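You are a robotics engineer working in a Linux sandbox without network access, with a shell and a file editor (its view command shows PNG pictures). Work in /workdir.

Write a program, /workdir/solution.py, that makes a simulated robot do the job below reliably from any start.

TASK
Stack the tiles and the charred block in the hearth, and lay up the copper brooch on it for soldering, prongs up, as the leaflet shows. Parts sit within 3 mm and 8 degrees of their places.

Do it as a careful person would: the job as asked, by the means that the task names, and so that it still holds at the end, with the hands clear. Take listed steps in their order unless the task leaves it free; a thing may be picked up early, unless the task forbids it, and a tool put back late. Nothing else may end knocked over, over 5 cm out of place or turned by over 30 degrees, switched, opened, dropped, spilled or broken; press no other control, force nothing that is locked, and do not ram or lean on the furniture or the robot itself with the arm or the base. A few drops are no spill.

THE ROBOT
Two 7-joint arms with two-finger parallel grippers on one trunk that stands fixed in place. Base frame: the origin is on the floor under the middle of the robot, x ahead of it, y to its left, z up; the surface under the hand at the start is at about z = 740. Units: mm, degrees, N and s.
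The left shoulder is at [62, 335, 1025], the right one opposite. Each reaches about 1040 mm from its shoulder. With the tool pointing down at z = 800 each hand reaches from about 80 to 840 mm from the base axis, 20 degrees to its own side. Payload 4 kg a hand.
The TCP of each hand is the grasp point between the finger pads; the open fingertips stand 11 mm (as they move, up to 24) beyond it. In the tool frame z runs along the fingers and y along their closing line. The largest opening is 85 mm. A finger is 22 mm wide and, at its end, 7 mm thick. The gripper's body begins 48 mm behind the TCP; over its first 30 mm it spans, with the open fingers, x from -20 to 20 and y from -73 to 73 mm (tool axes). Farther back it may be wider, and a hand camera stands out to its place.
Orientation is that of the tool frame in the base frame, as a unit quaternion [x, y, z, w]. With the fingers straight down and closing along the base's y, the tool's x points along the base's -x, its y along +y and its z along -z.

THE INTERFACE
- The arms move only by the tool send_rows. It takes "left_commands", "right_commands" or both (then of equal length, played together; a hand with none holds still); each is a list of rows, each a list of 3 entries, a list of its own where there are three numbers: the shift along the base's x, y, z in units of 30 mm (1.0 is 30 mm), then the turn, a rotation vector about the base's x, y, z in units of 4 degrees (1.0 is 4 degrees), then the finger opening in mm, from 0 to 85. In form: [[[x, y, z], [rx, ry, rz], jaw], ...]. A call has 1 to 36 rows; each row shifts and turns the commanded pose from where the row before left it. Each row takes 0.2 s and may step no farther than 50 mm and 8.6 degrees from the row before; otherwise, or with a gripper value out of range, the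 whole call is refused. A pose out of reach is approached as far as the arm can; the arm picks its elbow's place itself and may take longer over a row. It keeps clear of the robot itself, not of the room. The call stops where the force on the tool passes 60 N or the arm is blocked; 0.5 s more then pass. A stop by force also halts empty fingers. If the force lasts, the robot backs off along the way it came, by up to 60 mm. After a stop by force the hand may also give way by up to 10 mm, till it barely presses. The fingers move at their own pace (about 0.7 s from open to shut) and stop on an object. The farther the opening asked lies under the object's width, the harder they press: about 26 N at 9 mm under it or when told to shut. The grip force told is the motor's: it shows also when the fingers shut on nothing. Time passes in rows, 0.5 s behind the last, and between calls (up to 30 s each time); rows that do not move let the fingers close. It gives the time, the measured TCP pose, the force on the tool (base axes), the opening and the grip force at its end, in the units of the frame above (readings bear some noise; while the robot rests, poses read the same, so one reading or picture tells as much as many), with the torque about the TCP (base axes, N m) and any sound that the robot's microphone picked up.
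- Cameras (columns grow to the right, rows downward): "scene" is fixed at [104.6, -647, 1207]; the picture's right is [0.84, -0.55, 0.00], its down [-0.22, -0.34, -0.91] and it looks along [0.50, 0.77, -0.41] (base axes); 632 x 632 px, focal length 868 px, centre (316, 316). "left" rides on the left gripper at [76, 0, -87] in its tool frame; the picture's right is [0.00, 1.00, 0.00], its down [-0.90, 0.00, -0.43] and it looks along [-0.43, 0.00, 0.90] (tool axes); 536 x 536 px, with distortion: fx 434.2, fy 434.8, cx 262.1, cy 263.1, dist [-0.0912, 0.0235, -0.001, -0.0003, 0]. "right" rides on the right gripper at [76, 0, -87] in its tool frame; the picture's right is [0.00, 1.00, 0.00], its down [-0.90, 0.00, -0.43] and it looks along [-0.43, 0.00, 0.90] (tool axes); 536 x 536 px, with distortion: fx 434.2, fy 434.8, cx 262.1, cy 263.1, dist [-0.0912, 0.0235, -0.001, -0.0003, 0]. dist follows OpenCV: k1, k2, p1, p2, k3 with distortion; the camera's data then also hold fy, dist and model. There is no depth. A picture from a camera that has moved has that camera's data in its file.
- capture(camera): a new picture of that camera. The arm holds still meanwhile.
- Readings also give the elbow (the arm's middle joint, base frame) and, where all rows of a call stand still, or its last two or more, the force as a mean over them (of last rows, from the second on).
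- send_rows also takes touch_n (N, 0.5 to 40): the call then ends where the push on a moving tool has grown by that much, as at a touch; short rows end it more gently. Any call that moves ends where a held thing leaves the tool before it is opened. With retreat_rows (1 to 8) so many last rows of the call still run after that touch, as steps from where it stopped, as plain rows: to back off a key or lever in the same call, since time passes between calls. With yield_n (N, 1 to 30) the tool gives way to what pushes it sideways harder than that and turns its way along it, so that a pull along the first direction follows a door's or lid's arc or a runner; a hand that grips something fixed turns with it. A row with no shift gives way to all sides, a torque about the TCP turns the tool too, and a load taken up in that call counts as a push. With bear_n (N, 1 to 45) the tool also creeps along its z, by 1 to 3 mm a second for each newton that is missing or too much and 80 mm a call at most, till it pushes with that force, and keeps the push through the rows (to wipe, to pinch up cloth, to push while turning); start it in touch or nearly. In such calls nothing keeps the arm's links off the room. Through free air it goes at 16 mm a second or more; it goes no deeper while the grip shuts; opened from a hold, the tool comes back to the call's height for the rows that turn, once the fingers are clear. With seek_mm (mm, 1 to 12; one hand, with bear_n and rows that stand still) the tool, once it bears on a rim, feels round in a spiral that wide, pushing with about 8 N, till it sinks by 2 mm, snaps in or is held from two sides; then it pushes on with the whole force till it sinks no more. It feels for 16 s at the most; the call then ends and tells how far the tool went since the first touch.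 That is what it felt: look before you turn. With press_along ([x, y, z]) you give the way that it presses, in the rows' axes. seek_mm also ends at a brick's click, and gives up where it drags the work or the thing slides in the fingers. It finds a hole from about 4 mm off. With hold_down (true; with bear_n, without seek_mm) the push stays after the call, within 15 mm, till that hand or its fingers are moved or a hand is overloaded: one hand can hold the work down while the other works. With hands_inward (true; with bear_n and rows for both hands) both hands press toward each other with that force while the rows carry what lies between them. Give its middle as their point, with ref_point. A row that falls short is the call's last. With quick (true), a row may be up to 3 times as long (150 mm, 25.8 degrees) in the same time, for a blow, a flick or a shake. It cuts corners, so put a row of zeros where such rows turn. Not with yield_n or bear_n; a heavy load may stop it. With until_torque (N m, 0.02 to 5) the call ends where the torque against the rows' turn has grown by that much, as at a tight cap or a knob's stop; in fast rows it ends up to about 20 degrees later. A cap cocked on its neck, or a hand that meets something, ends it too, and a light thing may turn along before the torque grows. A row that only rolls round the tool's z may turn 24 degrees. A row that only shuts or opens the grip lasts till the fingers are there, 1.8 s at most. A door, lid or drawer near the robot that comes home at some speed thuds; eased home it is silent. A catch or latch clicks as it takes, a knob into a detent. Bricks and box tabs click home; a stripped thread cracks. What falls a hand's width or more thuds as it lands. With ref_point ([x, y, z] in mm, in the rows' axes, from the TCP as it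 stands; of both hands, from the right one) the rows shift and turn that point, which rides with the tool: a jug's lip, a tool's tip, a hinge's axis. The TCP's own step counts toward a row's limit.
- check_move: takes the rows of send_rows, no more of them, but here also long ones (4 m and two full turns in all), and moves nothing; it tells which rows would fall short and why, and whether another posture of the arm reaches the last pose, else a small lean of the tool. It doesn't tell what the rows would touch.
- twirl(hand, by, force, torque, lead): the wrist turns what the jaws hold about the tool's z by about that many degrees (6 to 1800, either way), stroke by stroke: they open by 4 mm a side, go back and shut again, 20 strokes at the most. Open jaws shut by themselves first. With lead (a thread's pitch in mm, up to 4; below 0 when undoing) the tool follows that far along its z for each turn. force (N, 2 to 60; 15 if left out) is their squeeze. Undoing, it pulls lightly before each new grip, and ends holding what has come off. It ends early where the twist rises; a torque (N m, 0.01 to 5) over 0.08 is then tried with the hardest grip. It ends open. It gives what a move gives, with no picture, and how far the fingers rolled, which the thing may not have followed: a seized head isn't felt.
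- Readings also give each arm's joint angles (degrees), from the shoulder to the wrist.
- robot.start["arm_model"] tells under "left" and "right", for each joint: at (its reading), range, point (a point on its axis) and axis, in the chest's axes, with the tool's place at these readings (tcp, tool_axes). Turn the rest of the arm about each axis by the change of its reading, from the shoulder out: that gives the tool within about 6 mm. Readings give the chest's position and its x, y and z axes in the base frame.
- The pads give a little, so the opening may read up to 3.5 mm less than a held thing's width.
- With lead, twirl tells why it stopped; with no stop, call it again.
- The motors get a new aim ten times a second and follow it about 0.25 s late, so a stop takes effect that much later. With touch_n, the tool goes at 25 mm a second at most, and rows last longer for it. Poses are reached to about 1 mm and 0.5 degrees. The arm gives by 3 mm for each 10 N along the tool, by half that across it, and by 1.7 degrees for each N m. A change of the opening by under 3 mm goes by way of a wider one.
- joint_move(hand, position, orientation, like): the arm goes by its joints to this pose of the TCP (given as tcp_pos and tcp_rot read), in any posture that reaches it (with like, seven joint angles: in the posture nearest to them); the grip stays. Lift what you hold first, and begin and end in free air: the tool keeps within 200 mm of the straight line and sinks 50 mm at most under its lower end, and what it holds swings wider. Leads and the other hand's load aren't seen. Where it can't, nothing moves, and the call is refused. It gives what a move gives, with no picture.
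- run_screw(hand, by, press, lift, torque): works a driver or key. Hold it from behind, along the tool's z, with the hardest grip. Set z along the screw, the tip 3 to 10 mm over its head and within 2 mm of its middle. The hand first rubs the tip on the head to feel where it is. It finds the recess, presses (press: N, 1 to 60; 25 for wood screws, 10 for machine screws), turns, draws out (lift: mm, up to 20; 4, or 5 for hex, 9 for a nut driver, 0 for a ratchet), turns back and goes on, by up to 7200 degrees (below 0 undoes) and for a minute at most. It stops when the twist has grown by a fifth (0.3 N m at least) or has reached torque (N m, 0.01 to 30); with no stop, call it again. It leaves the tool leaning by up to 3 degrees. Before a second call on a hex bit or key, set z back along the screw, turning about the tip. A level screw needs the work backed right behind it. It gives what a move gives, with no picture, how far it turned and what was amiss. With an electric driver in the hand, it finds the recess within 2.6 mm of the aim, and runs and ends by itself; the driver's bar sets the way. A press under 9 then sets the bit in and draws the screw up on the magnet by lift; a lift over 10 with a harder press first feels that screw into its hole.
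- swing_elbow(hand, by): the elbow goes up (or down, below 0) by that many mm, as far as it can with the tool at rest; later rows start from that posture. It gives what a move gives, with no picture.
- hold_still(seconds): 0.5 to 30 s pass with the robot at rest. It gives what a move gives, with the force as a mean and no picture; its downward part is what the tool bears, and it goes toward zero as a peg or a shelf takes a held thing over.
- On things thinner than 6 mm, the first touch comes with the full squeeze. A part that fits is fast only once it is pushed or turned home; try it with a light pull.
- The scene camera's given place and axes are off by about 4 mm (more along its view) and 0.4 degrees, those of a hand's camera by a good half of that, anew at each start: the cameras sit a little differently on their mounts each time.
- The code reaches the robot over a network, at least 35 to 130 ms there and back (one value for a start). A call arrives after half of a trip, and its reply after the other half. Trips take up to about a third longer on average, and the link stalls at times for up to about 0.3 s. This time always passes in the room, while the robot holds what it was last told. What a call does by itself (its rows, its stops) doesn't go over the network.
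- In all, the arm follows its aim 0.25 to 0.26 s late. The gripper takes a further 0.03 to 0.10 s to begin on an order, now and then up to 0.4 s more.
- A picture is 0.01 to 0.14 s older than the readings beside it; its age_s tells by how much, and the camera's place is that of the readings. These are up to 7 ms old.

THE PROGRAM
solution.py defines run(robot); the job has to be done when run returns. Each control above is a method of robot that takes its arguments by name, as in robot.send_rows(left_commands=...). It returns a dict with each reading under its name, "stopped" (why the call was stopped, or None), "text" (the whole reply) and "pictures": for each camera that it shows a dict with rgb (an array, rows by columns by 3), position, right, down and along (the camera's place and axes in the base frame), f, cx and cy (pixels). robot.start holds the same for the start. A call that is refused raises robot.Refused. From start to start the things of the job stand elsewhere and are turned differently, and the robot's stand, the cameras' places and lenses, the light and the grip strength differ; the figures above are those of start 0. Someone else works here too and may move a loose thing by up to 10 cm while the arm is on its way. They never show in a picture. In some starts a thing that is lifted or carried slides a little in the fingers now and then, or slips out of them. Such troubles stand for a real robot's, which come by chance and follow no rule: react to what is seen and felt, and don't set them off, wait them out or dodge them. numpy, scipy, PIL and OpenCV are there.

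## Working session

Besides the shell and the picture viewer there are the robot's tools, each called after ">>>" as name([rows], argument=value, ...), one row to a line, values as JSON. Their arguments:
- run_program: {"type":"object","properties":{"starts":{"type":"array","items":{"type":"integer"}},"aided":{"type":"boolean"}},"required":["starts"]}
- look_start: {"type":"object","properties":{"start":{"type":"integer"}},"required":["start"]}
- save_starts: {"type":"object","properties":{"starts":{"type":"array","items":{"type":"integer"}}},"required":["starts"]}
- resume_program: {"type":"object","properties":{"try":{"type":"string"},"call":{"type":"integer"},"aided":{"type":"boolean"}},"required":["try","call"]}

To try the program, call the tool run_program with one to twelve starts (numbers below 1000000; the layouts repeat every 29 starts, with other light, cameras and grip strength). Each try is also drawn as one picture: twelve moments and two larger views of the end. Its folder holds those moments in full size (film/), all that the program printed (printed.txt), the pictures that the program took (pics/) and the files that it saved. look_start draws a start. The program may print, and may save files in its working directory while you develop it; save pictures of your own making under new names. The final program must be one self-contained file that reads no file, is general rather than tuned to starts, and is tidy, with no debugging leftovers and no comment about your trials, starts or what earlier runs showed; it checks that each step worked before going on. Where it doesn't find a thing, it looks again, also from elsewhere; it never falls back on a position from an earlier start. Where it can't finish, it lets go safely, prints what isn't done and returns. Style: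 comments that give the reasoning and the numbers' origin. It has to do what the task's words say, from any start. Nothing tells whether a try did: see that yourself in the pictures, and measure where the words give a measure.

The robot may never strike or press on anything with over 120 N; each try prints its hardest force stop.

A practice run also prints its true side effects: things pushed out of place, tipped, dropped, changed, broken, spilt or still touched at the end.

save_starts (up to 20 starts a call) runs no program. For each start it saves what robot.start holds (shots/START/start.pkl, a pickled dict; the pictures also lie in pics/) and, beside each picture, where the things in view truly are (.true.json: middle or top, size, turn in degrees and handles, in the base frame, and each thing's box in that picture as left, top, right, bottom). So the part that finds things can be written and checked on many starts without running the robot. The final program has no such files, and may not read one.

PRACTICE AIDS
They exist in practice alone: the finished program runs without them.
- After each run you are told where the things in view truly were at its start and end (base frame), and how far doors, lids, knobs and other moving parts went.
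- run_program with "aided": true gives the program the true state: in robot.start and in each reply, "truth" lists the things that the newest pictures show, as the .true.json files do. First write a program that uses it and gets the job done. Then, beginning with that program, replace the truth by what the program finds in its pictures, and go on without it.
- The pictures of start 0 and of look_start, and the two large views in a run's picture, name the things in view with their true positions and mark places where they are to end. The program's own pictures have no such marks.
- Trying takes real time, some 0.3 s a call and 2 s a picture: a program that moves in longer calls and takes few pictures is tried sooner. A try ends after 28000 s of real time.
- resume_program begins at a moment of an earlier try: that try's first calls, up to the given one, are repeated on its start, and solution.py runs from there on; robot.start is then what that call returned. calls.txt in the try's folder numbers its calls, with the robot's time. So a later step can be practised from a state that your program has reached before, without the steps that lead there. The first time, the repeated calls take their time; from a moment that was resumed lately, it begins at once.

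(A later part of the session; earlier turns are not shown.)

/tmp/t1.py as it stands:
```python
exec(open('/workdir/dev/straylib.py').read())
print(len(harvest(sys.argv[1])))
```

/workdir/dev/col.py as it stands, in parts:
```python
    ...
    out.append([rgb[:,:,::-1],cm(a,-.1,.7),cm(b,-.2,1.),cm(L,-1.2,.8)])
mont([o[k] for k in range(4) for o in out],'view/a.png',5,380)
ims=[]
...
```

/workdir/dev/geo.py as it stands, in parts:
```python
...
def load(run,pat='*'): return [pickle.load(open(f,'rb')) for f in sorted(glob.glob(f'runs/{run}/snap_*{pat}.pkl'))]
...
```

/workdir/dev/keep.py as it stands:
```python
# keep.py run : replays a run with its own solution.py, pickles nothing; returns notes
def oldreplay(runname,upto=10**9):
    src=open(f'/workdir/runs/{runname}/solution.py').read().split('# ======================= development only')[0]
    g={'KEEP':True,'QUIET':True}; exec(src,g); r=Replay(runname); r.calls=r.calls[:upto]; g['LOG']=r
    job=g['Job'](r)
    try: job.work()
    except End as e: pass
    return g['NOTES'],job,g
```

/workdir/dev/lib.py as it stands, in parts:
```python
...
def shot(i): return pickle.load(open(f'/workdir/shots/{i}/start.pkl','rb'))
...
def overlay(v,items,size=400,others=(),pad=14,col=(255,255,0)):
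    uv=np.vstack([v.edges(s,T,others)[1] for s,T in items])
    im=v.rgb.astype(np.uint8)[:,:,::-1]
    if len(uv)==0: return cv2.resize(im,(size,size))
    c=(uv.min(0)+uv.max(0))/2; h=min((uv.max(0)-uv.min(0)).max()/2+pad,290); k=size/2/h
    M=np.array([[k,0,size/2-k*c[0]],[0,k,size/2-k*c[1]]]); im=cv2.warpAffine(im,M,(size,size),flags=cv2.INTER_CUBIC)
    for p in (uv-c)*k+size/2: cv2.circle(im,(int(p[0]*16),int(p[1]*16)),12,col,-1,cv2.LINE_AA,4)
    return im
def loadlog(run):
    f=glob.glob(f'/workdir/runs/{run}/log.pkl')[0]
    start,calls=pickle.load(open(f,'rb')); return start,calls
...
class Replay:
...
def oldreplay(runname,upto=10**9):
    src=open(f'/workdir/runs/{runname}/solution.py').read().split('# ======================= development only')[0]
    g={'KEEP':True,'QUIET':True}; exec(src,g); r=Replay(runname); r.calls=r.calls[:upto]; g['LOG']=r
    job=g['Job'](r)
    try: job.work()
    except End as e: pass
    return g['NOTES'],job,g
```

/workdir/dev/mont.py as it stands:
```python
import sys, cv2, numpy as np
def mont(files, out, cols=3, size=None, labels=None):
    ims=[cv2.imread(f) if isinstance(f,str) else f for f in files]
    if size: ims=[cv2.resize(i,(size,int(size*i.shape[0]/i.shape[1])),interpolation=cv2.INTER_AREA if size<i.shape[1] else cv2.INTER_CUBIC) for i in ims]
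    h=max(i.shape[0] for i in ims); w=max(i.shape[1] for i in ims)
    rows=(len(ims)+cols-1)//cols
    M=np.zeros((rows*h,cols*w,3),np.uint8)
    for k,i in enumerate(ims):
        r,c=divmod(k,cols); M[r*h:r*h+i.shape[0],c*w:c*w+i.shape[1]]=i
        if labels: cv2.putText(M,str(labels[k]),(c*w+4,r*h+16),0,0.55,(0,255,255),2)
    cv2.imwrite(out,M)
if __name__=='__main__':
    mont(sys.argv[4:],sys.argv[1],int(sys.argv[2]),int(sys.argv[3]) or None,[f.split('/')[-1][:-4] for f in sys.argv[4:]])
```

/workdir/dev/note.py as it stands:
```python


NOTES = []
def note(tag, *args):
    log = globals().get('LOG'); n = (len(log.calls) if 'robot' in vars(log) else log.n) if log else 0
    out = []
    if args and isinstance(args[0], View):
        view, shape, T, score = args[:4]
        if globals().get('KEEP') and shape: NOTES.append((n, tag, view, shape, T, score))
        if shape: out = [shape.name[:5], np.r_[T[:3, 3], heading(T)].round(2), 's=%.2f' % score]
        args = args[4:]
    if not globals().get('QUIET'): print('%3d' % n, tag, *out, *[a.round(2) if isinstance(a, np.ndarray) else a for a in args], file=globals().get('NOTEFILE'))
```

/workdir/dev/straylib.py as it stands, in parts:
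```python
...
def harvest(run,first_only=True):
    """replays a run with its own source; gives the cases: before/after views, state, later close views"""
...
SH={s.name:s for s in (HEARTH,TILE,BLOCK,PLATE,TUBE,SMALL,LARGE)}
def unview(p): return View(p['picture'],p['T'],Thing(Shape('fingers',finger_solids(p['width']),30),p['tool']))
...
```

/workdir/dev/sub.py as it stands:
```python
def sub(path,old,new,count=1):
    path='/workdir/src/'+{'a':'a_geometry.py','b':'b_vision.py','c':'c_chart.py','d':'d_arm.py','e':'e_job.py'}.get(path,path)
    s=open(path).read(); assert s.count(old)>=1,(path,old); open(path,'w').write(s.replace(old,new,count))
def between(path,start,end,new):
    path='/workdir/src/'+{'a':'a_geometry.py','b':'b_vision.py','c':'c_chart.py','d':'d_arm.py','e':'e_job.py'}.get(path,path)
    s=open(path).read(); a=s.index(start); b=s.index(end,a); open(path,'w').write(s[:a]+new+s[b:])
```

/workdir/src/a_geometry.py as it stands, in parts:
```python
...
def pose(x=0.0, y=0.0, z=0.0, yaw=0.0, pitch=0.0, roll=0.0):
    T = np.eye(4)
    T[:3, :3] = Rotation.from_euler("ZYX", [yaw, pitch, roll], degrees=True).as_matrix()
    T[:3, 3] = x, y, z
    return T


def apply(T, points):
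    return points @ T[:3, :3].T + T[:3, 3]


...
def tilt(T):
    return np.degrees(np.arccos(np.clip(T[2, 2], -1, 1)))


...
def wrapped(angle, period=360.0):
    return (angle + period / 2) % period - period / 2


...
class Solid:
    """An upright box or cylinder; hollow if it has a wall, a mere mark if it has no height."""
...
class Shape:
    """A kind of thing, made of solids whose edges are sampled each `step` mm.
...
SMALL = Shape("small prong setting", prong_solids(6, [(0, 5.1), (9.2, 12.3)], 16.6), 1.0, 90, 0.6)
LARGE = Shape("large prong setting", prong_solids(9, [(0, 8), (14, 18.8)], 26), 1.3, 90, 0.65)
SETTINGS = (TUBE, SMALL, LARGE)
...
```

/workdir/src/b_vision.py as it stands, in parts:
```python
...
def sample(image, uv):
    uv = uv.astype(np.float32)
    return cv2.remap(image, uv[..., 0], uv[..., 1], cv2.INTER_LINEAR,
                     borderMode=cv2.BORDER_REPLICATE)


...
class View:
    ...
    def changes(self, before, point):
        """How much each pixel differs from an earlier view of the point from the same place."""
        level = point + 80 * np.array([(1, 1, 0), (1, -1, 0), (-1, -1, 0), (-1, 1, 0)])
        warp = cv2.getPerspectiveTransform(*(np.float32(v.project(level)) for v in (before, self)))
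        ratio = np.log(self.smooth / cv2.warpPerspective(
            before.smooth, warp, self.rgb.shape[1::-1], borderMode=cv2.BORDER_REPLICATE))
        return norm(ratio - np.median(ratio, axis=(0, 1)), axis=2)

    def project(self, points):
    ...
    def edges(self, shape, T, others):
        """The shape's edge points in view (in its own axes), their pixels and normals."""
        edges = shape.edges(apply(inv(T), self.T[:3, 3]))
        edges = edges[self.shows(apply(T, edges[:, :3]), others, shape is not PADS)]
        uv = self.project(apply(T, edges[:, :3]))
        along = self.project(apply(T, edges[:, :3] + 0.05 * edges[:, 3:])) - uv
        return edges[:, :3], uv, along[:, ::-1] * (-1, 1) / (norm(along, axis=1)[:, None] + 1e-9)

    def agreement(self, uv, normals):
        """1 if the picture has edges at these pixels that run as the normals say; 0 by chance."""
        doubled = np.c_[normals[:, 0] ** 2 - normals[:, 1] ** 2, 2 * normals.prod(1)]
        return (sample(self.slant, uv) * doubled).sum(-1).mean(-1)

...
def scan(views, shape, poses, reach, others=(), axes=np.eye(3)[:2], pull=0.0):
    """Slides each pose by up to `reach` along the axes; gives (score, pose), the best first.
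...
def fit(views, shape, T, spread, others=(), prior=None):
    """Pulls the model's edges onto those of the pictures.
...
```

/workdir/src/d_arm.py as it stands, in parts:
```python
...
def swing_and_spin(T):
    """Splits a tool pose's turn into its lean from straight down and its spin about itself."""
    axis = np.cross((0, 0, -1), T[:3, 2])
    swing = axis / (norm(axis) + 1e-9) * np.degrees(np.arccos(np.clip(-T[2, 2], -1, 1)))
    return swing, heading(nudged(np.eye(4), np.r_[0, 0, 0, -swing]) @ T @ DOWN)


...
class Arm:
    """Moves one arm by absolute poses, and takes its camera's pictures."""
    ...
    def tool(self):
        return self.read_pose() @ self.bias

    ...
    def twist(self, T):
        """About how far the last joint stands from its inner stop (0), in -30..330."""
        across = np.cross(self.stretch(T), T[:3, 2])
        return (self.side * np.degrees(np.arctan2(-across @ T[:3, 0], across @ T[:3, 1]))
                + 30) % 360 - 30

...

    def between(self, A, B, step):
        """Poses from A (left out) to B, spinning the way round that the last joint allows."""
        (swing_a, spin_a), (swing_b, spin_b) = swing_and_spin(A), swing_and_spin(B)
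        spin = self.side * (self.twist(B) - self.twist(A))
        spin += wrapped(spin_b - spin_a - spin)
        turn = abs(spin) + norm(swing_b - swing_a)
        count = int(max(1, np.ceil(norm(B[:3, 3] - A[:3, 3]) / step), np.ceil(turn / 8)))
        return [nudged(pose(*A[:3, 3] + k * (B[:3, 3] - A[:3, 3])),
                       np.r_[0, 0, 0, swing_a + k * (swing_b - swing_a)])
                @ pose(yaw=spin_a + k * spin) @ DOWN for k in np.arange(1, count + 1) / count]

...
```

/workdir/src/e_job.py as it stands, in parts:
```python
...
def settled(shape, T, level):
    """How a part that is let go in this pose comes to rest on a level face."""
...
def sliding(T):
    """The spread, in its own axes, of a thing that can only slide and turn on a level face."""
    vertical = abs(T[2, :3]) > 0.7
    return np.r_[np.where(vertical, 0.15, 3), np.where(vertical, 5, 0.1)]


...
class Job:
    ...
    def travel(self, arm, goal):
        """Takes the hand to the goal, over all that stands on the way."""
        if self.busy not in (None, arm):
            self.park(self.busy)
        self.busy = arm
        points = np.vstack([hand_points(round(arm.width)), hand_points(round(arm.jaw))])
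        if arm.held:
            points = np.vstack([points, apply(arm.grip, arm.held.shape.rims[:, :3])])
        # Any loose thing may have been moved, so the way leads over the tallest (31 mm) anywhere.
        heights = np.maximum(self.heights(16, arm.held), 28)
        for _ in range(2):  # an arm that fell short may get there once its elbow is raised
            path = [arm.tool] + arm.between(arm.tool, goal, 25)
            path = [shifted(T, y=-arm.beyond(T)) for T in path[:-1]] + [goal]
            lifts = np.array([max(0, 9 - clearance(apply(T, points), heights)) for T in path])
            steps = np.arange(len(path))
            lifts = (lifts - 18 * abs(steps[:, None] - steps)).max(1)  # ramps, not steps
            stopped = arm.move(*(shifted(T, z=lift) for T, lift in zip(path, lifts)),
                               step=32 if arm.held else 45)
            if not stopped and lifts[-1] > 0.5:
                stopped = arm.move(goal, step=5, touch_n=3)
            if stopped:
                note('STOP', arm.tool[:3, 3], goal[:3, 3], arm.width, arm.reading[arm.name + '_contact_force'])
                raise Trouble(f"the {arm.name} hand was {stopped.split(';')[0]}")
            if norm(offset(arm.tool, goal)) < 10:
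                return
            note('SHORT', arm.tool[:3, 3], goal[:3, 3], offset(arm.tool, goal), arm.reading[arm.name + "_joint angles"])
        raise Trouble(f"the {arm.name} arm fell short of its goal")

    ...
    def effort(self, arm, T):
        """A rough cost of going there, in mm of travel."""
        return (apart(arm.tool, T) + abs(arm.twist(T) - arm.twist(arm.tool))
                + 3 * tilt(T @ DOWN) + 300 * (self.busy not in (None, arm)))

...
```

```bash
cd /workdir; head -8 runs/013_start6/notes.txt | cut -c1-220; head -12 runs/013_start11/notes.txt | cut -c1-220; python - <<'E'
exec(open('/workdir/dev/lib.py').read())
for run,h in (('013_start6','left'),('013_start11','right')):
    s,c=loadlog(run)
    print(s[h+'_tcp_pos'],s[h+'_joint angles'],s[h+'_elbow'])
    k=0
    for n,kw,d in c:
        if n!='capture' and (h+'_commands' in kw or kw.get('hand')==h) and k<6:
            k+=1; print(n,len(kw.get(h+'_commands',[])),d.get(h+'_tcp_pos'),d.get(h+'_joint angles'),d.get(h+'_elbow'),d['stopped'],[l for l in d['text'].split('\n') if ':' not in l[:22]][:3])
m=s['arm_model']
for h in m: print(h,{k:(np.round(v,2).tolist() if not isinstance(v,dict) else v) for k,v in m[h].items()} if isinstance(m[h],dict) else m[h])
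E
```

```text
  1 elbow left [120.7, 61.6, 1342.3]
  2 elbow now [122.2, 62.5, 1343.4] [80.1, 39.7, 93.4, 85.8, -40.1, 95.3, -175.2]
  4 elbow left [298.9, 48.5, 1229.0]
  5 elbow now [294.0, 47.2, 1229.7] [52.1, 60.0, 105.0, 56.9, -70.4, 117.4, -175.3]
  5 SHORT [ 571.1   112.58 1060.1 ] [ 600.  110. 1060.] [-28.16  -7.02   0.15   0.11   0.13  -1.1 ] [52.1, 60.0, 105.0, 56.9, -70.4, 117.4, -175.3]
  6 elbow left [297.4, 53.1, 1227.9]
  7 elbow now [297.4, 53.1, 1227.9] [51.6, 60.1, 104.7, 56.2, -70.7, 117.3, -175.6]
  7 SHORT [ 574.1   113.08 1059.  ] [ 600.  110. 1060.] [-25.12  -7.04  -0.95   0.11   0.13  -1.1 ] [51.6, 60.1, 104.7, 56.2, -70.7, 117.3, -175.6]
 10 elbow right [121.5, -59.7, 1343.4]
 11 elbow now [120.6, -60.1, 1340.4] [79.9, 40.2, 93.8, 85.7, -40.4, 95.5, -174.9]
 13 elbow right [296.8, -46.0, 1226.3]
 14 elbow now [294.2, -46.1, 1229.5] [52.4, 60.1, 105.1, 57.2, -70.5, 117.2, -175.2]
 14 SHORT [ 570.67 -110.93 1059.16] [ 600. -110. 1060.] [-28.84   5.41  -0.74   0.01   0.2    1.2 ] [52.4, 60.1, 105.1, 57.2, -70.5, 117.2, -175.2]
 15 elbow right [296.0, -47.2, 1229.4]
 16 elbow now [296.0, -47.2, 1229.4] [51.9, 60.1, 104.8, 56.6, -70.6, 117.2, -175.5]
 16 SHORT [ 573.17 -111.63 1059.26] [ 600. -110. 1060.] [-26.27   5.72  -0.65   0.01   0.2    1.2 ] [51.9, 60.1, 104.8, 56.6, -70.6, 117.2, -175.5]
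 16 TROUBLE the right arm fell short of its goal
 17 elbow right [296.0, -47.2, 1229.4]
 18 elbow now [296.0, -47.2, 1229.4] [51.9, 60.1, 104.8, 56.6, -70.6, 117.2, -175.5]
 19 elbow right [294.6, -48.3, 1231.0]
[515.0, 357.6, 1053.3] [20.9, 22.3, 37.1, 81.0, -13.5, 81.1, -163.7] [215.0, 277.7, 1414.9]
send_rows 12 [429.2, 109.6, 1060.2] [80.3, 39.9, 93.6, 85.9, -40.1, 95.2, -175.2] [120.7, 61.6, 1342.3] None ["left joints allow a turn about the tool's z of: [360.0, -10.0]"]
swing_elbow 0 [429.2, 109.5, 1060.2] [80.1, 39.7, 93.4, 85.8, -40.1, 95.3, -175.2] [122.2, 62.5, 1343.4] None ['left hand out of reach, approached as far as the arm can: row 1']
send_rows 8 [571.5, 113.1, 1060.0] [51.9, 60.1, 105.0, 56.6, -70.4, 117.5, -175.4] [298.9, 48.5, 1229.0] None ['left hand out of reach, approached as far as the arm can: row 7 (row 7: joint 6, 7 at its end (1 is at the shoulder); short by 6.0 mm and 0.0 degrees)', "left joints allow a turn about the tool's z of: [360.0, 0.0]"]
swing_elbow 0 [571.2, 112.7, 1060.2] [52.1, 60.0, 105.0, 56.9, -70.4, 117.4, -175.3] [294.0, 47.2, 1229.7] None ['left hand out of reach, approached as far as the arm can: row 1']
send_rows 3 [574.3, 113.3, 1059.2] [51.6, 60.1, 104.7, 56.2, -70.7, 117.3, -175.6] [297.4, 53.1, 1227.9] None ['left hand out of reach, approached as far as the arm can: row 2 (row 2: joint 6, 7 at its end (1 is at the shoulder); short by 12.0 mm and 1.0 degrees)', "left joints allow a turn about the tool's z of: [360.0, 0.0]"]
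swing_elbow 0 [574.2, 113.2, 1059.1] [51.6, 60.1, 104.7, 56.2, -70.7, 117.3, -175.6] [297.4, 53.1, 1227.9] None ['left hand out of reach, approached as far as the arm can: row 1']
[530.0, -382.6, 1008.2] [34.1, 37.9, 73.0, 84.3, -36.2, 84.2, -141.1] [285.3, -192.2, 1354.7]
send_rows 13 [430.7, -110.2, 1059.9] [80.1, 40.3, 93.9, 85.7, -40.4, 95.5, -175.0] [121.5, -59.7, 1343.4] None ["right joints allow a turn about the tool's z of: [10.0, -360.0]"]
swing_elbow 0 [430.7, -110.3, 1059.9] [79.9, 40.2, 93.8, 85.7, -40.4, 95.5, -174.9] [120.6, -60.1, 1340.4] None ['right hand out of reach, approached as far as the arm can: row 1']
send_rows 8 [571.0, -111.2, 1058.8] [52.2, 60.2, 105.1, 56.9, -70.5, 117.3, -175.3] [296.8, -46.0, 1226.3] None ['right hand out of reach, approached as far as the arm can: row 7 (row 7: joint 6, 7 at its end (1 is at the shoulder); short by 5.0 mm and 0.0 degrees)', "right joints allow a turn about the tool's z of: [0.0, -360.0]"]
swing_elbow 0 [570.7, -111.0, 1059.1] [52.4, 60.1, 105.1, 57.2, -70.5, 117.2, -175.2] [294.2, -46.1, 1229.5] None ['right hand out of reach, approached as far as the arm can: row 1']
send_rows 3 [573.3, -111.8, 1059.2] [51.9, 60.1, 104.8, 56.5, -70.6, 117.2, -175.5] [296.0, -47.2, 1229.4] None ['right hand out of reach, approached as far as the arm can: row 2 (row 2: joint 6, 7 at its end (1 is at the shoulder); short by 12.0 mm and 1.0 degrees)', "right joints allow a turn about the tool's z of: [0.0, -360.0]"]
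swing_elbow 0 [573.2, -111.7, 1059.2] [51.9, 60.1, 104.8, 56.6, -70.6, 117.2, -175.5] [296.0, -47.2, 1229.4] None ['right hand out of reach, approached as far as the arm can: row 1']Traceback (most recent call last):
  File "<stdin>", line 10, in <module>
    return _wrapfunc(a, 'round', decimals=decimals, out=out)
    return _wrapit(obj, method, *args, **kwds)
    result = getattr(arr, method)(*args, **kwds)
numpy._core._exceptions._UFuncOutputCastingError: Cannot cast ufunc 'multiply' output from dtype('float64') to dtype('bool') with casting rule 'same_kind'
```

```bash
cd /workdir; cat > /tmp/t5.py <<'E'
exec(open('/workdir/dev/lib.py').read())
for i in range(29):
    class R: start=shot(i)
    out=[]
    for h in('left','right'):
        a=Arm(R,h); j=a.reading[h+'_joint angles']; out+=[np.round(a.tool[:3,3]).astype(int).tolist(),round(j[4]),round(j[5]),round(175-j[6]),round(a.twist(a.tool))]
    print(i,*out)
print(R.start['arm_model']['left']['range'],R.start['arm_model']['right']['range'])
D=[]
for run in sorted(glob.glob('runs/010_*')):
    r=Replay(run[5:]); arms=[Arm(r,h) for h in('left','right')]
    for n,kw,d in r.calls:
        for a in arms:
            if a.name+'_commands' in kw: a.reading=d; D.append((175-d[a.name+'_joint angles'][6],a.twist(a.tool),d[a.name+'_joint angles'][4]))
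D=np.array(D); print(np.percentile(D[:,0]-D[:,1],[0,1,10,50,90,99,100]),np.percentile(D,[0,1,99,100],axis=0))
E
timeout 500 python /tmp/t5.py
```

```text
0 [452, 87, 1081] 8 85 33 32 [464, -283, 1050] 36 87 37 7
1 [421, 185, 1092] 15 85 32 23 [532, -333, 984] 35 78 25 0
2 [506, 199, 999] 20 74 29 17 [409, -210, 1088] 20 85 35 20
3 [492, 312, 1019] 34 82 29 3 [522, -149, 990] 19 75 32 22
4 [506, 198, 1044] 15 80 24 17 [498, -218, 1020] 29 80 35 15
5 [526, 137, 1001] 16 76 30 23 [483, -250, 1052] 33 86 36 12
6 [515, 358, 1053] -14 81 339 -3 [514, -175, 996] 23 76 33 19
7 [506, 197, 1002] 20 74 29 17 [496, -223, 992] 25 73 31 15
8 [473, 268, 1020] 9 72 12 9 [438, -141, 1077] 13 83 34 27
9 [442, 128, 1088] 7 85 29 29 [457, -294, 1078] 32 90 32 6
10 [430, 163, 1075] 10 82 29 25 [496, -223, 1010] 25 77 32 15
11 [445, 117, 1070] 11 82 34 30 [530, -383, 1008] -36 84 316 -6
12 [539, 66, 1073] 14 92 32 29 [530, -336, 988] 36 79 25 0
13 [513, 361, 986] 47 86 33 -3 [530, -122, 986] 20 75 34 24
14 [425, 176, 1093] 9 84 26 24 [456, -297, 1024] 40 86 40 6
15 [496, 222, 1064] 18 84 25 15 [472, -270, 1052] 34 87 36 9
16 [421, 186, 1087] 6 83 23 23 [480, -256, 1056] 33 87 36 11
17 [454, 75, 1084] 8 86 34 34 [479, -257, 1039] 35 86 38 11
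18 [450, 306, 1048] 29 83 29 4 [516, -171, 1005] 21 76 32 20
19 [528, 127, 997] 19 77 33 24 [478, -259, 1069] 31 88 34 10
20 [506, 199, 1048] 15 81 24 17 [482, -251, 1015] 32 79 35 11
21 [528, 128, 996] 16 76 31 24 [470, -272, 1032] 37 85 39 9
22 [487, 241, 1064] 16 82 21 13 [443, -123, 1041] 12 78 35 29
23 [448, 103, 1069] 9 83 34 31 [424, -179, 1080] 17 84 34 23
24 [512, 182, 985] 14 71 25 19 [496, -222, 1001] 26 76 33 15
25 [441, 131, 1062] 10 80 32 28 [490, -236, 1018] 27 78 32 13
26 [432, 158, 1077] 7 82 27 26 [434, -152, 1065] 13 81 33 26
27 [505, 201, 984] 24 73 33 17 [508, -192, 1016] 25 78 33 18
28 [451, 90, 1086] 8 86 33 32 [450, -304, 1054] 36 88 36 5
[[-175.0, 175.0], [-126.0, 126.0], [-175.0, 175.0], [2.0, 145.0], [-175.0, 175.0], [-117.0, 117.0], [-175.0, 175.0]] [[-175.0, 175.0], [-126.0, 126.0], [-175.0, 175.0], [2.0, 145.0], [-175.0, 175.0], [-117.0, 117.0], [-175.0, 175.0]]
[-90.05 -56.34 -24.85  -8.36   3.79  17.55  50.84] [[  18.1    25.33 -100.9 ]
 [  26.95   29.91  -64.03]
 [ 274.92  298.01   33.02]
 [ 283.5   300.22   62.  ]]
```

```bash
cd /workdir; grep "TESTDROP\|stray\|RESCUE\|TROUBLE\|closed\|REVIEW\|SET DOWN\|TILT" runs/013_start10/notes.txt | sed -n '14,200p' | grep -v "closed 1[12]\.[0-9] 2" | cut -c1-150 | sed 's/\[(.*)\]//' | head -90
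```

```text
191 TROUBLE test drop
196 strays [20]
221 closed 12.8 19.4 [-0.6, -0.2, 0.1]
237 REVIEW right
244 closed 12.6 19.8 [0.3, -0.2, 0.1]
245 TESTDROP tube setting 32
246 TROUBLE test drop
250 strays [556]
250 stray [ 589.57 -107.02  785.02] 74.05460357666016 [37.91 17.31]
268 RESCUE tube setting [ 589.57 -107.02  785.02] [   0.    0.    3.   -0.   -0. -105.]
272 closed 12.9 [ 0.49 -0.1   0.65 -0.37  0.12 -0.18]
272 SET DOWN [ 626.   -168.    740.98]
284 closed 12.7 16.8 [-0.5, -0.1, 0.2]
304 REVIEW right
317 closed 13.1 20.6 [0.2, 0.0, -0.1]
318 TESTDROP tube setting 7
320 TROUBLE test drop
325 strays [156, 4]
325 stray [582.53 -43.12 800.86] 149.03625106811523 [ 7.55 23.32]
343 RESCUE tube setting [582.53 -43.12 800.86] [  0.   0.   3.   0.  -0. 180.]
347 closed 3.3 [-1.06  0.53  1.04 -0.26 -0.02 -0.21]
347 TROUBLE the fingers shut to 3.3 mm on the tube setting
351 strays [140, 60, 32, 4]
351 stray [592.2  -53.4  791.01] 116.56505012512207 [ 8.05 22.36]
369 RESCUE tube setting [592.2  -53.4  791.01] [ -5.8    1.55   3.     0.    -0.   165.  ]
373 closed 2.7 [-3.89  1.17  0.09  0.2   0.25 -0.06]
373 TROUBLE the fingers shut to 2.7 mm on the tube setting
402 identify tube  [783.4  -84.13 747.19  55.31] s=0.81  TILT
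412 closed 13.0 19.0 [0.0, -0.5, 0.0]
433 REVIEW right
433 TROUBLE neither hand can get at the tube setting
437 strays [960, 644, 472, 460, 328, 64, 48]
437 stray [ 610.   -114.    768.71] 0.0 [64. 16.]
456 RESCUE tube setting [ 610.   -114.    768.71] [  0.     0.    15.07  31.3   31.3  -85.99]
460 closed 2.5 [ 2.17 -0.13 -2.52 -0.02  0.04  0.17]
460 TROUBLE the fingers shut to 2.5 mm on the tube setting
464 strays [348, 220, 64, 56, 44, 40, 20, 20]
464 stray [617.   -48.   790.54] 135.0 [24.04 29.7 ]
483 RESCUE tube setting [617.   -48.   790.54] [  0.   0.   3.   0.  -0. 165.]
487 closed 12.9 [-2.12  0.61  0.38 -0.16 -0.04  0.13]
487 SET DOWN [ 710.   -112.    740.98]
500 TESTDROP tube setting 67
501 TROUBLE test drop
531 closed 12.7 16.6 [0.5, 0.3, -0.7]
559 REVIEW right
566 closed 11.9 19.9 [0.1, -0.5, 0.3]
567 TESTDROP small prong setting 23
568 TROUBLE test drop
572 strays [132, 52, 48, 40, 20]
572 stray [584.   -41.   800.69] 111.80140686035156 [ 8.91 16.71]
591 RESCUE small prong setting [584.   -41.   800.69] [   0.    0.    3.   -0.   -0. -150.]
595 closed 3.4 [ 0.26 -2.73 -0.55 -0.07 -0.03  0.25]
595 TROUBLE the fingers shut to 3.4 mm on the small prong setting
601 strays [120, 112]
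601 stray [585.   -43.   800.69] 135.0 [ 8.49 16.97]
621 RESCUE small prong setting [585.   -43.   800.69] [   0.    0.    3.   -0.   -0. -165.]
625 closed 2.5 [-0.26 -1.37  2.42 -0.13  0.16 -0.07]
625 TROUBLE the fingers shut to 2.5 mm on the small prong setting
649 identify small [ 591.7  -148.16  746.95  163.87] s=0.96  
655 closed 12.2 19.6 [-0.1, 0.1, -0.5]
656 SET DOWN [ 595.86 -167.86  742.53]
671 closed 12.3 19.1 [0.3, 0.8, 0.7]
697 REVIEW right
705 closed 12.0 18.1 [-0.4, -0.2, 0.2]
706 TESTDROP small prong setting 76
707 TROUBLE test drop
712 strays [336]
712 stray [670.    30.   746.54] 89.99999999999999 [20. 16.]
729 RESCUE small prong setting [670.    30.   746.54] [  0.   0.   3.  -0.  -0. -60.]
734 closed 20.1 [ 0.37 -0.6  -0.43 -0.01 -0.22 -0.13]
734 SET DOWN [710.    28.   740.98]
741 identify small [708.78  34.94 746.97   4.49] s=0.48  TILT 
743 identify small [708.58  34.94 746.96 -10.66] s=0.56  TIL
747 identify small [ 708.57   34.84  746.99 -140.69] s=0.58  
757 identify tube  [782.54 -83.93 747.18  56.07] s=0.78  TIL
764 closed 12.0 17.5 [0.8, 0.3, 0.4]
786 REVIEW right
793 closed 11.8 17.9 [-0.1, 1.2, 1.9]
794 TESTDROP small prong setting 200
795 TROUBLE test drop
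799 strays []
818 identify small [708.54  35.06 746.97  67.83] s=0.59  TIL
822 identify small [ 708.71   34.72  747.02 -132.28] s=0.53 
826 identify tube  [ 782.04  -83.82  747.18 -126.32] s=0.79  T
840 closed 11.8 19.6 [0.5, -0.4, 1.0]
854 REVIEW right
854 TROUBLE no small prong setting was found
858 strays [484, 96, 92, 80, 32, 16]
858 stray [577.   -27.   790.61] 89.99999999999999 [26. 30.]
877 RESCUE small prong setting [577.   -27.   790.61] [  0.   0.   8.   0.  -0. 180.]
```

```bash
cd /workdir; cat > /tmp/ed.py <<'E'
exec(open('/workdir/dev/sub.py').read())
sub('d','''    def between(self, A, B, step):
        """Poses from A (left out) to B, spinning the way round that the last joint allows."""
        (swing_a, spin_a), (swing_b, spin_b) = swing_and_spin(A), swing_and_spin(B)
        spin = self.side * (self.twist(B) - self.twist(A))
        spin += wrapped(spin_b - spin_a - spin)
''','''    def winding(self, T):
        """About how far the hand must spin to get to this pose; its last joint stops at 175."""
        return self.side * (self.twist(T) - 175 + self.reading[self.name + "_joint angles"][6])

    @staticmethod
    def between(A, B, step, about=0):
        """Poses from A (left out) to B, spinning the way round that is nearest to `about`."""
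        (swing_a, spin_a), (swing_b, spin_b) = swing_and_spin(A), swing_and_spin(B)
        spin = about + wrapped(spin_b - spin_a - about)
''')
sub('e','arm.between(arm.tool, goal, 25)','arm.between(arm.tool, goal, 25, arm.winding(goal))')
sub('e','abs(arm.twist(T) - arm.twist(arm.tool))','abs(arm.winding(T))')
E
python /tmp/ed.py; grep -n "joint angles" dev/sim.py | head -3; timeout 570 python /tmp/t1.py 013_start10 | tail -1
cat > /tmp/t6.py <<'E'
exec(open('/workdir/dev/straylib.py').read())
ims=[]
for c in harvest(sys.argv[1]):
    if c['n'] not in eval(sys.argv[2]): continue
    b,v=unview(c['before']),unview(c['views'][0]); ch=v.changes(b,c['stack'][-1][1][:3,3]); u=v.project(c['stack'][0][1][:3,3]+(0,0,45)).astype(int)
    sl=np.s_[max(0,u[1]-130):u[1]+130,max(0,u[0]-130):u[0]+130]
    ims+=[b.rgb.astype(np.uint8)[sl][:,:,::-1].copy(),v.rgb.astype(np.uint8)[sl][:,:,::-1].copy(),cv2.applyColorMap(np.clip(ch*600,0,255).astype(np.uint8),cv2.COLORMAP_TURBO)[sl].copy()]
    cv2.putText(ims[-2],str(c['n']),(5,20),0,.6,(0,255,255),2)
print([c['n'] for c in harvest(sys.argv[1])])
mont(ims,'view/a.png',6,260)
E
timeout 100 python /tmp/t6.py 013_start10 "range(240,720)"
```

```text
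14
[101, 193, 248, 322, 349, 435, 462, 570, 597, 709, 797, 856, 883, 940]
```

View /workdir/view/a.png

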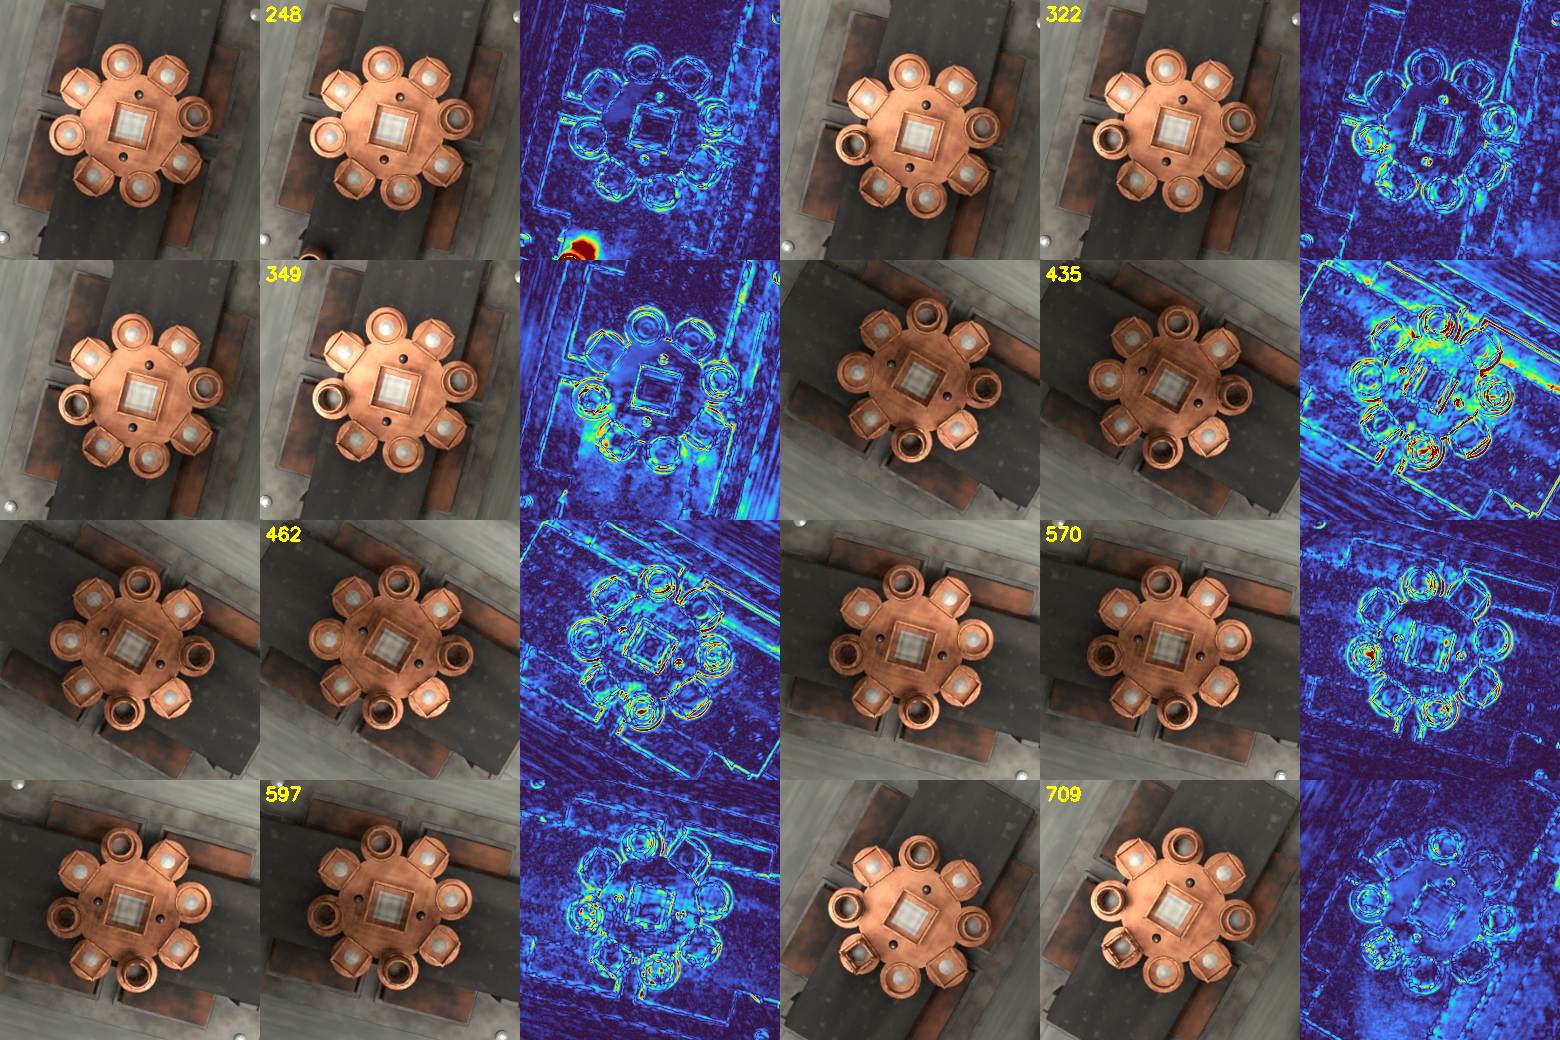

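```bash
cd /workdir; cat > /tmp/t7.py <<'E'
exec(open('/workdir/dev/straylib.py').read())
N,job,g=oldreplay(sys.argv[1])
def pack(v): return dict(picture=v.picture,T=v.T,tool=v.fingers.T,width=2*abs(v.fingers.shape.solids[0].frame[1,3])-7)
packs={}
out=[(n,tag,packs.setdefault(id(v),pack(v)),s.name,T,sc) for n,tag,v,s,T,sc in N if tag in('identify','remeasure','grip','over')]
pickle.dump(out,open(f'runs/{sys.argv[1]}/fits.pkl','wb'))
E
timeout 570 python /tmp/t7.py 013_start10 >/dev/null; cat > /tmp/t8.py <<'E'
exec(open('/workdir/dev/straylib.py').read())
F=pickle.load(open('runs/013_start10/fits.pkl','rb')); ims=[];lab=[]
for n,tag,p,s,T,sc in F:
    if tag=='identify' and SH[s] in SETTINGS and (tilt(T)>30 or sc<.6):
        v=unview(p); ims+=[overlay(v,[(SH[s],T)],260,col=(255,255,0))]; lab.append('%d %s %.2f'%(n,s[:3],sc))
mont(ims[:18],'view/a.png',6,None,lab)
E
python /tmp/t8.py; grep -A12 REVIEW runs/013_start10/notes.txt | grep "remeasure [ts][um]" | awk '{printf "%s %s %s | ", $1,$3, gensub(/.*(s=[-0-9.]+).*/,"\\1",1)} END{print ""}'
```

```text
187 tube s=1.00 | 190 tube s=0.84 | 237 tube s=0.90 | 242 tube s=0.95 | 245 tube s=0.85 | 304 tube s=0.98 | 304 tube s=0.81 | 315 tube s=0.95 | 433 tube s=0.96 | 433 tube s=0.95 | 433 tube s=0.92 | 559 tube s=0.96 | 559 tube s=0.89 | 559 tube s=0.69 | 559 tube s=0.91 | 564 small s=1.01 | 697 tube s=0.98 | 697 tube s=0.93 | 697 tube s=0.75 | 697 tube s=0.91 | 697 small s=0.66 | 703 small s=1.01 | 786 tube s=0.98 | 786 tube s=0.92 | 786 tube s=0.64 | 786 tube s=0.94 | 786 small s=0.60 | 786 small s=0.64 | 854 tube s=0.88 | 854 tube s=0.92 | 854 tube s=0.63 | 854 tube s=0.92 | 854 small s=0.72 | 854 small s=0.74 | 854 small s=0.75 | 
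```

View /workdir/view/a.png

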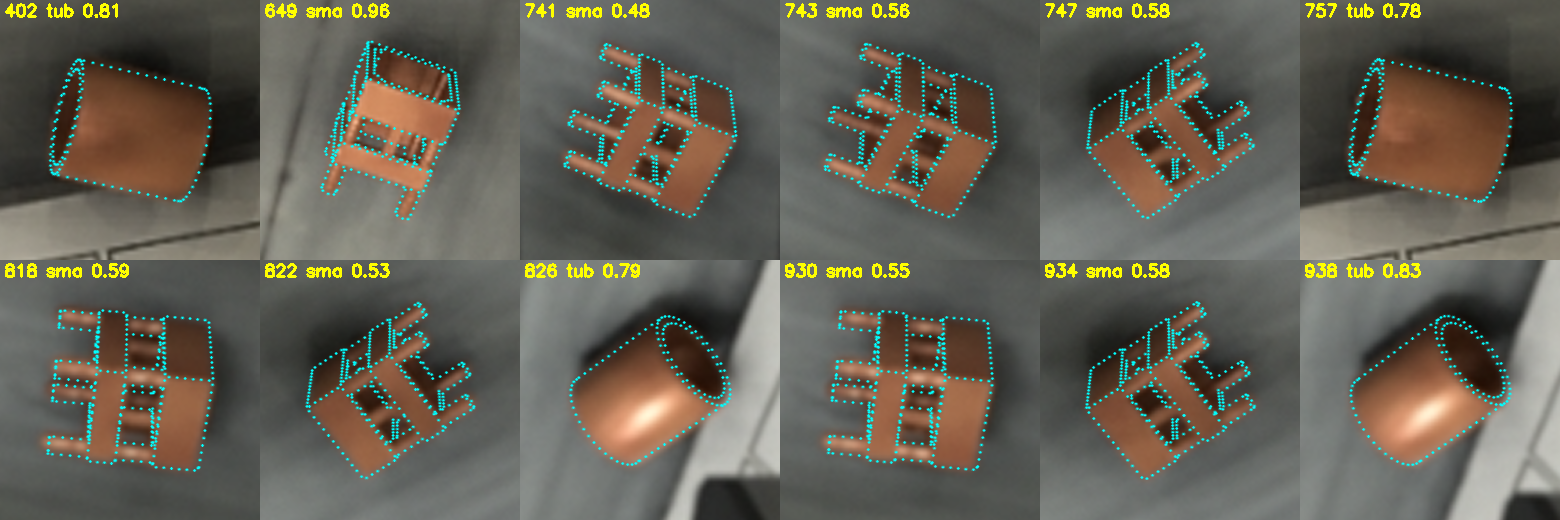

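```bash
cd /workdir; grep "^\(741\|743\|747\|818\|649\|402\) identify" runs/013_start10/notes.txt | cut -c1-250; cat > /tmp/t9.py <<'E'
exec(open('/workdir/dev/straylib.py').read())
F=pickle.load(open('runs/013_start10/fits.pkl','rb')); ims=[];lab=[]
for n,tag,p,s,T,sc in F:
    if tag=='identify' and n in(741,747,818) and SH[s] is SMALL and tilt(T)>30:
        v=unview(p); pts,uv,nr=v.edges(SMALL,T,()); a=v.agreement(uv[:,None],nr[:,None,:].transpose(0,2,1)[:,:,0]) if 0 else (sample(v.slant,uv[None])[0]*np.c_[nr[:,0]**2-nr[:,1]**2,2*nr.prod(1)]).sum(1)
        c=uv.mean(0); k=7; M=np.array([[k,0,260-k*c[0]],[0,k,260-k*c[1]]]); im=cv2.warpAffine(v.rgb.astype(np.uint8)[:,:,::-1].copy(),M,(520,520),flags=cv2.INTER_CUBIC); im=cv2.convertScaleAbs(im,alpha=1.4)
        for q,x in zip((uv-c)*k+260,a): cv2.circle(im,(int(q[0]),int(q[1])),2,(0,255,0) if x>.4 else (0,255,255) if x>0 else (0,0,255),-1)
        ims.append(im)
mont(ims,'view/a.png',3)
E
python /tmp/t9.py
```

```text
402 identify tube  [783.4  -84.13 747.19  55.31] s=0.81 [('tub', 0.38), ('sma', 0.23), ('lar', 0.29), ('tub', 0.8), ('sma', 0.37), ('lar', 0.28)] TILT 90 
649 identify small [ 591.7  -148.16  746.95  163.87] s=0.96 [('tub', 0.49), ('sma', 0.58), ('lar', 0.5), ('tub', 0.56), ('sma', 0.95), ('lar', 0.47)] TILT 90 
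741 identify small [708.78  34.94 746.97   4.49] s=0.48 [('tub', 0.4), ('sma', 0.32), ('lar', 0.2), ('tub', 0.43), ('sma', 0.33), ('lar', 0.03)] TILT 90 
743 identify small [708.58  34.94 746.96 -10.66] s=0.56 [('tub', 0.42), ('sma', 0.32), ('lar', 0.17), ('tub', 0.48), ('sma', 0.56), ('lar', 0.19)] TILT 90 
747 identify small [ 708.57   34.84  746.99 -140.69] s=0.58 [('tub', 0.28), ('sma', 0.3), ('lar', 0.15), ('tub', 0.42), ('sma', 0.58), ('lar', 0.14)] TILT 90 
818 identify small [708.54  35.06 746.97  67.83] s=0.59 [('tub', 0.55), ('sma', 0.45), ('lar', 0.26), ('tub', 0.41), ('sma', 0.47), ('lar', 0.29)] TILT 90 
```

View /workdir/view/a.png

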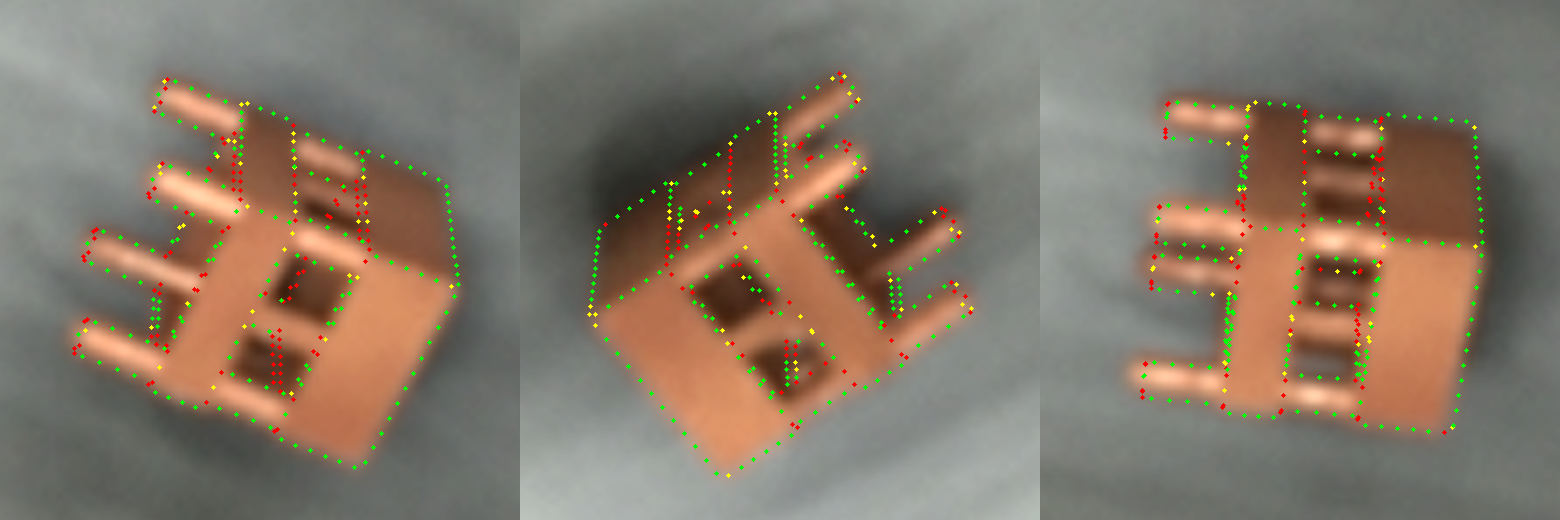

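```bash
cd /workdir; (timeout 500 python /tmp/t7.py 010_start18 >/dev/null & timeout 500 python /tmp/t7.py 010_start9 >/dev/null; wait); cat > /tmp/t10.py <<'E'
exec(open('/workdir/dev/straylib.py').read())
F=[f for r in('013_start10','010_start18','010_start9') for f in pickle.load(open(f'runs/{r}/fits.pkl','rb')) if SH[f[3]] in (SMALL,LARGE) and f[5]>.45]
class Rod(Solid):
    def rims(s,step): return np.zeros((0,6))
def variant(half,bands,top,step,struts,norim,sw=0.75,round_=True):
    P=Rod if norim else Solid
    so=[Solid(half,b,wall=.92) for b in bands]+[P(.95,(0,top),c,circular=True) for c in itertools.product((1-half,half-1),repeat=2)]
    if struts: so+=[Rod(sw,(bands[0][1],bands[1][0]),(half-sw)*np.array(d),circular=round_) for d in((1,0),(0,1),(-1,0),(0,-1))]
    return Shape('v',so,step,90,.6)
V={k:{SMALL:variant(6,[(0,5.1),(9.2,12.3)],16.6,1.0,*k),LARGE:variant(9,[(0,8),(14,18.8)],26,1.3,*k)} for k in((0,0),(1,0),(0,1),(1,1),(1,1,.95))}
R=collections.defaultdict(list)
for n,tag,p,s,T,sc in F[::2]+[f for f in F[1::2] if tilt(f[4])>30]:
    v=unview(p); key=(s[:5],tag,tilt(T)>30)
    row=[fit([v],V[k][SH[s]],T,np.r_[.3,.3,.3,1,1,1])[0] for k in V]
    # a wrong guess: the same part, 90 degrees tipped
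    W=settled(SH[s],T@pose(z=SH[s].height/2,pitch=90)@pose(z=-SH[s].height/2),apply(T,SH[s].rims[:,:3])[:,2].min())
    if tag=='identify': R[key[:1]+('wrong',)].append([fit([v],V[k][SH[s]],scan([v],V[k][SH[s]],[W],5)[0][1],sliding(W))[0] for k in V])
    R[key].append(row)
print(list(V))
for k,r in sorted(R.items(),key=str): r=np.array(r); print(k,len(r),'mean',r.mean(0),'min' if k[1]!='wrong' else 'max',r.min(0) if k[1]!='wrong' else r.max(0))
E
timeout 560 python /tmp/t10.py
```

```text
Traceback (most recent call last):
  File "/tmp/t7.py", line 5, in <module>
    out=[(n,tag,packs.setdefault(id(v),pack(v)),s.name,T,sc) for n,tag,v,s,T,sc in N if tag in('identify','remeasure','grip','over')]
                                       ~~~~^^^
  File "/tmp/t7.py", line 3, in pack
    def pack(v): return dict(picture=v.picture,T=v.T,tool=v.fingers.T,width=2*abs(v.fingers.shape.solids[0].frame[1,3])-7)
                                     ^^^^^^^^^
AttributeError: 'View' object has no attribute 'picture'
Traceback (most recent call last):
  File "/tmp/t7.py", line 5, in <module>
    out=[(n,tag,packs.setdefault(id(v),pack(v)),s.name,T,sc) for n,tag,v,s,T,sc in N if tag in('identify','remeasure','grip','over')]
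                                       ~~~~^^^
  File "/tmp/t7.py", line 3, in pack
    def pack(v): return dict(picture=v.picture,T=v.T,tool=v.fingers.T,width=2*abs(v.fingers.shape.solids[0].frame[1,3])-7)
                                     ^^^^^^^^^
AttributeError: 'View' object has no attribute 'picture'
Traceback (most recent call last):
  File "/tmp/t10.py", line 2, in <module>
    F=[f for r in('013_start10','010_start18','010_start9') for f in pickle.load(open(f'runs/{r}/fits.pkl','rb')) if SH[f[3]] in (SMALL,LARGE) and f[5]>.45]
                                                                                 ~~~~^^^^^^^^^^^^^^^^^^^^^^^^^^^
FileNotFoundError: [Errno 2] No such file or directory: 'runs/010_start18/fits.pkl'
```

```bash
cd /workdir; python - <<'E'
s=open('/tmp/t7.py').read()
s=s.replace("picture=v.picture,","picture=getattr(v,'picture',None) or dict(rgb=v.rgb.astype(np.uint8),f=v.focal[0],fy=v.focal[1],cx=v.centre[0],cy=v.centre[1],dist=v.dist),")
open('/workdir/dev/fits.py','w').write(s)
E
(timeout 280 python dev/fits.py 010_start18 >/dev/null & timeout 280 python dev/fits.py 010_start9 >/dev/null; wait); timeout 290 python /tmp/t10.py
```

```text
[(0, 0), (1, 0), (0, 1), (1, 1), (1, 1, 0.95)]
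('large', 'grip', np.False_) 2 mean [0.96 0.97 1.04 1.04 1.  ] min [0.96 0.96 1.02 1.02 0.97]
('large', 'identify', np.False_) 9 mean [1.02 1.01 1.06 1.05 1.04] min [0.95 0.93 0.98 0.96 0.94]
('large', 'remeasure', np.False_) 1 mean [1.06 1.08 1.16 1.17 1.15] min [1.06 1.08 1.16 1.17 1.15]
('large', 'wrong') 9 mean [0.48 0.47 0.5  0.5  0.5 ] max [0.64 0.57 0.68 0.61 0.61]
('small', 'grip', np.False_) 27 mean [0.79 0.81 0.87 0.89 0.86] min [0.65 0.64 0.72 0.72 0.67]
('small', 'grip', np.True_) 1 mean [0.89 0.95 0.89 0.93 0.93] min [0.89 0.95 0.89 0.93 0.93]
('small', 'identify', np.False_) 9 mean [0.9  0.89 0.94 0.93 0.93] min [0.74 0.72 0.78 0.76 0.78]
('small', 'identify', np.True_) 13 mean [0.73 0.77 0.79 0.83 0.84] min [0.47 0.54 0.55 0.63 0.66]
('small', 'remeasure', np.False_) 19 mean [0.91 0.9  0.97 0.96 0.95] min [0.62 0.6  0.63 0.63 0.62]
('small', 'remeasure', np.True_) 4 mean [0.96 0.99 1.05 1.08 1.07] min [0.82 0.88 0.98 1.01 0.98]
('small', 'wrong') 22 mean [0.45 0.43 0.49 0.46 0.47] max [0.84 0.76 0.95 0.86 0.85]
```

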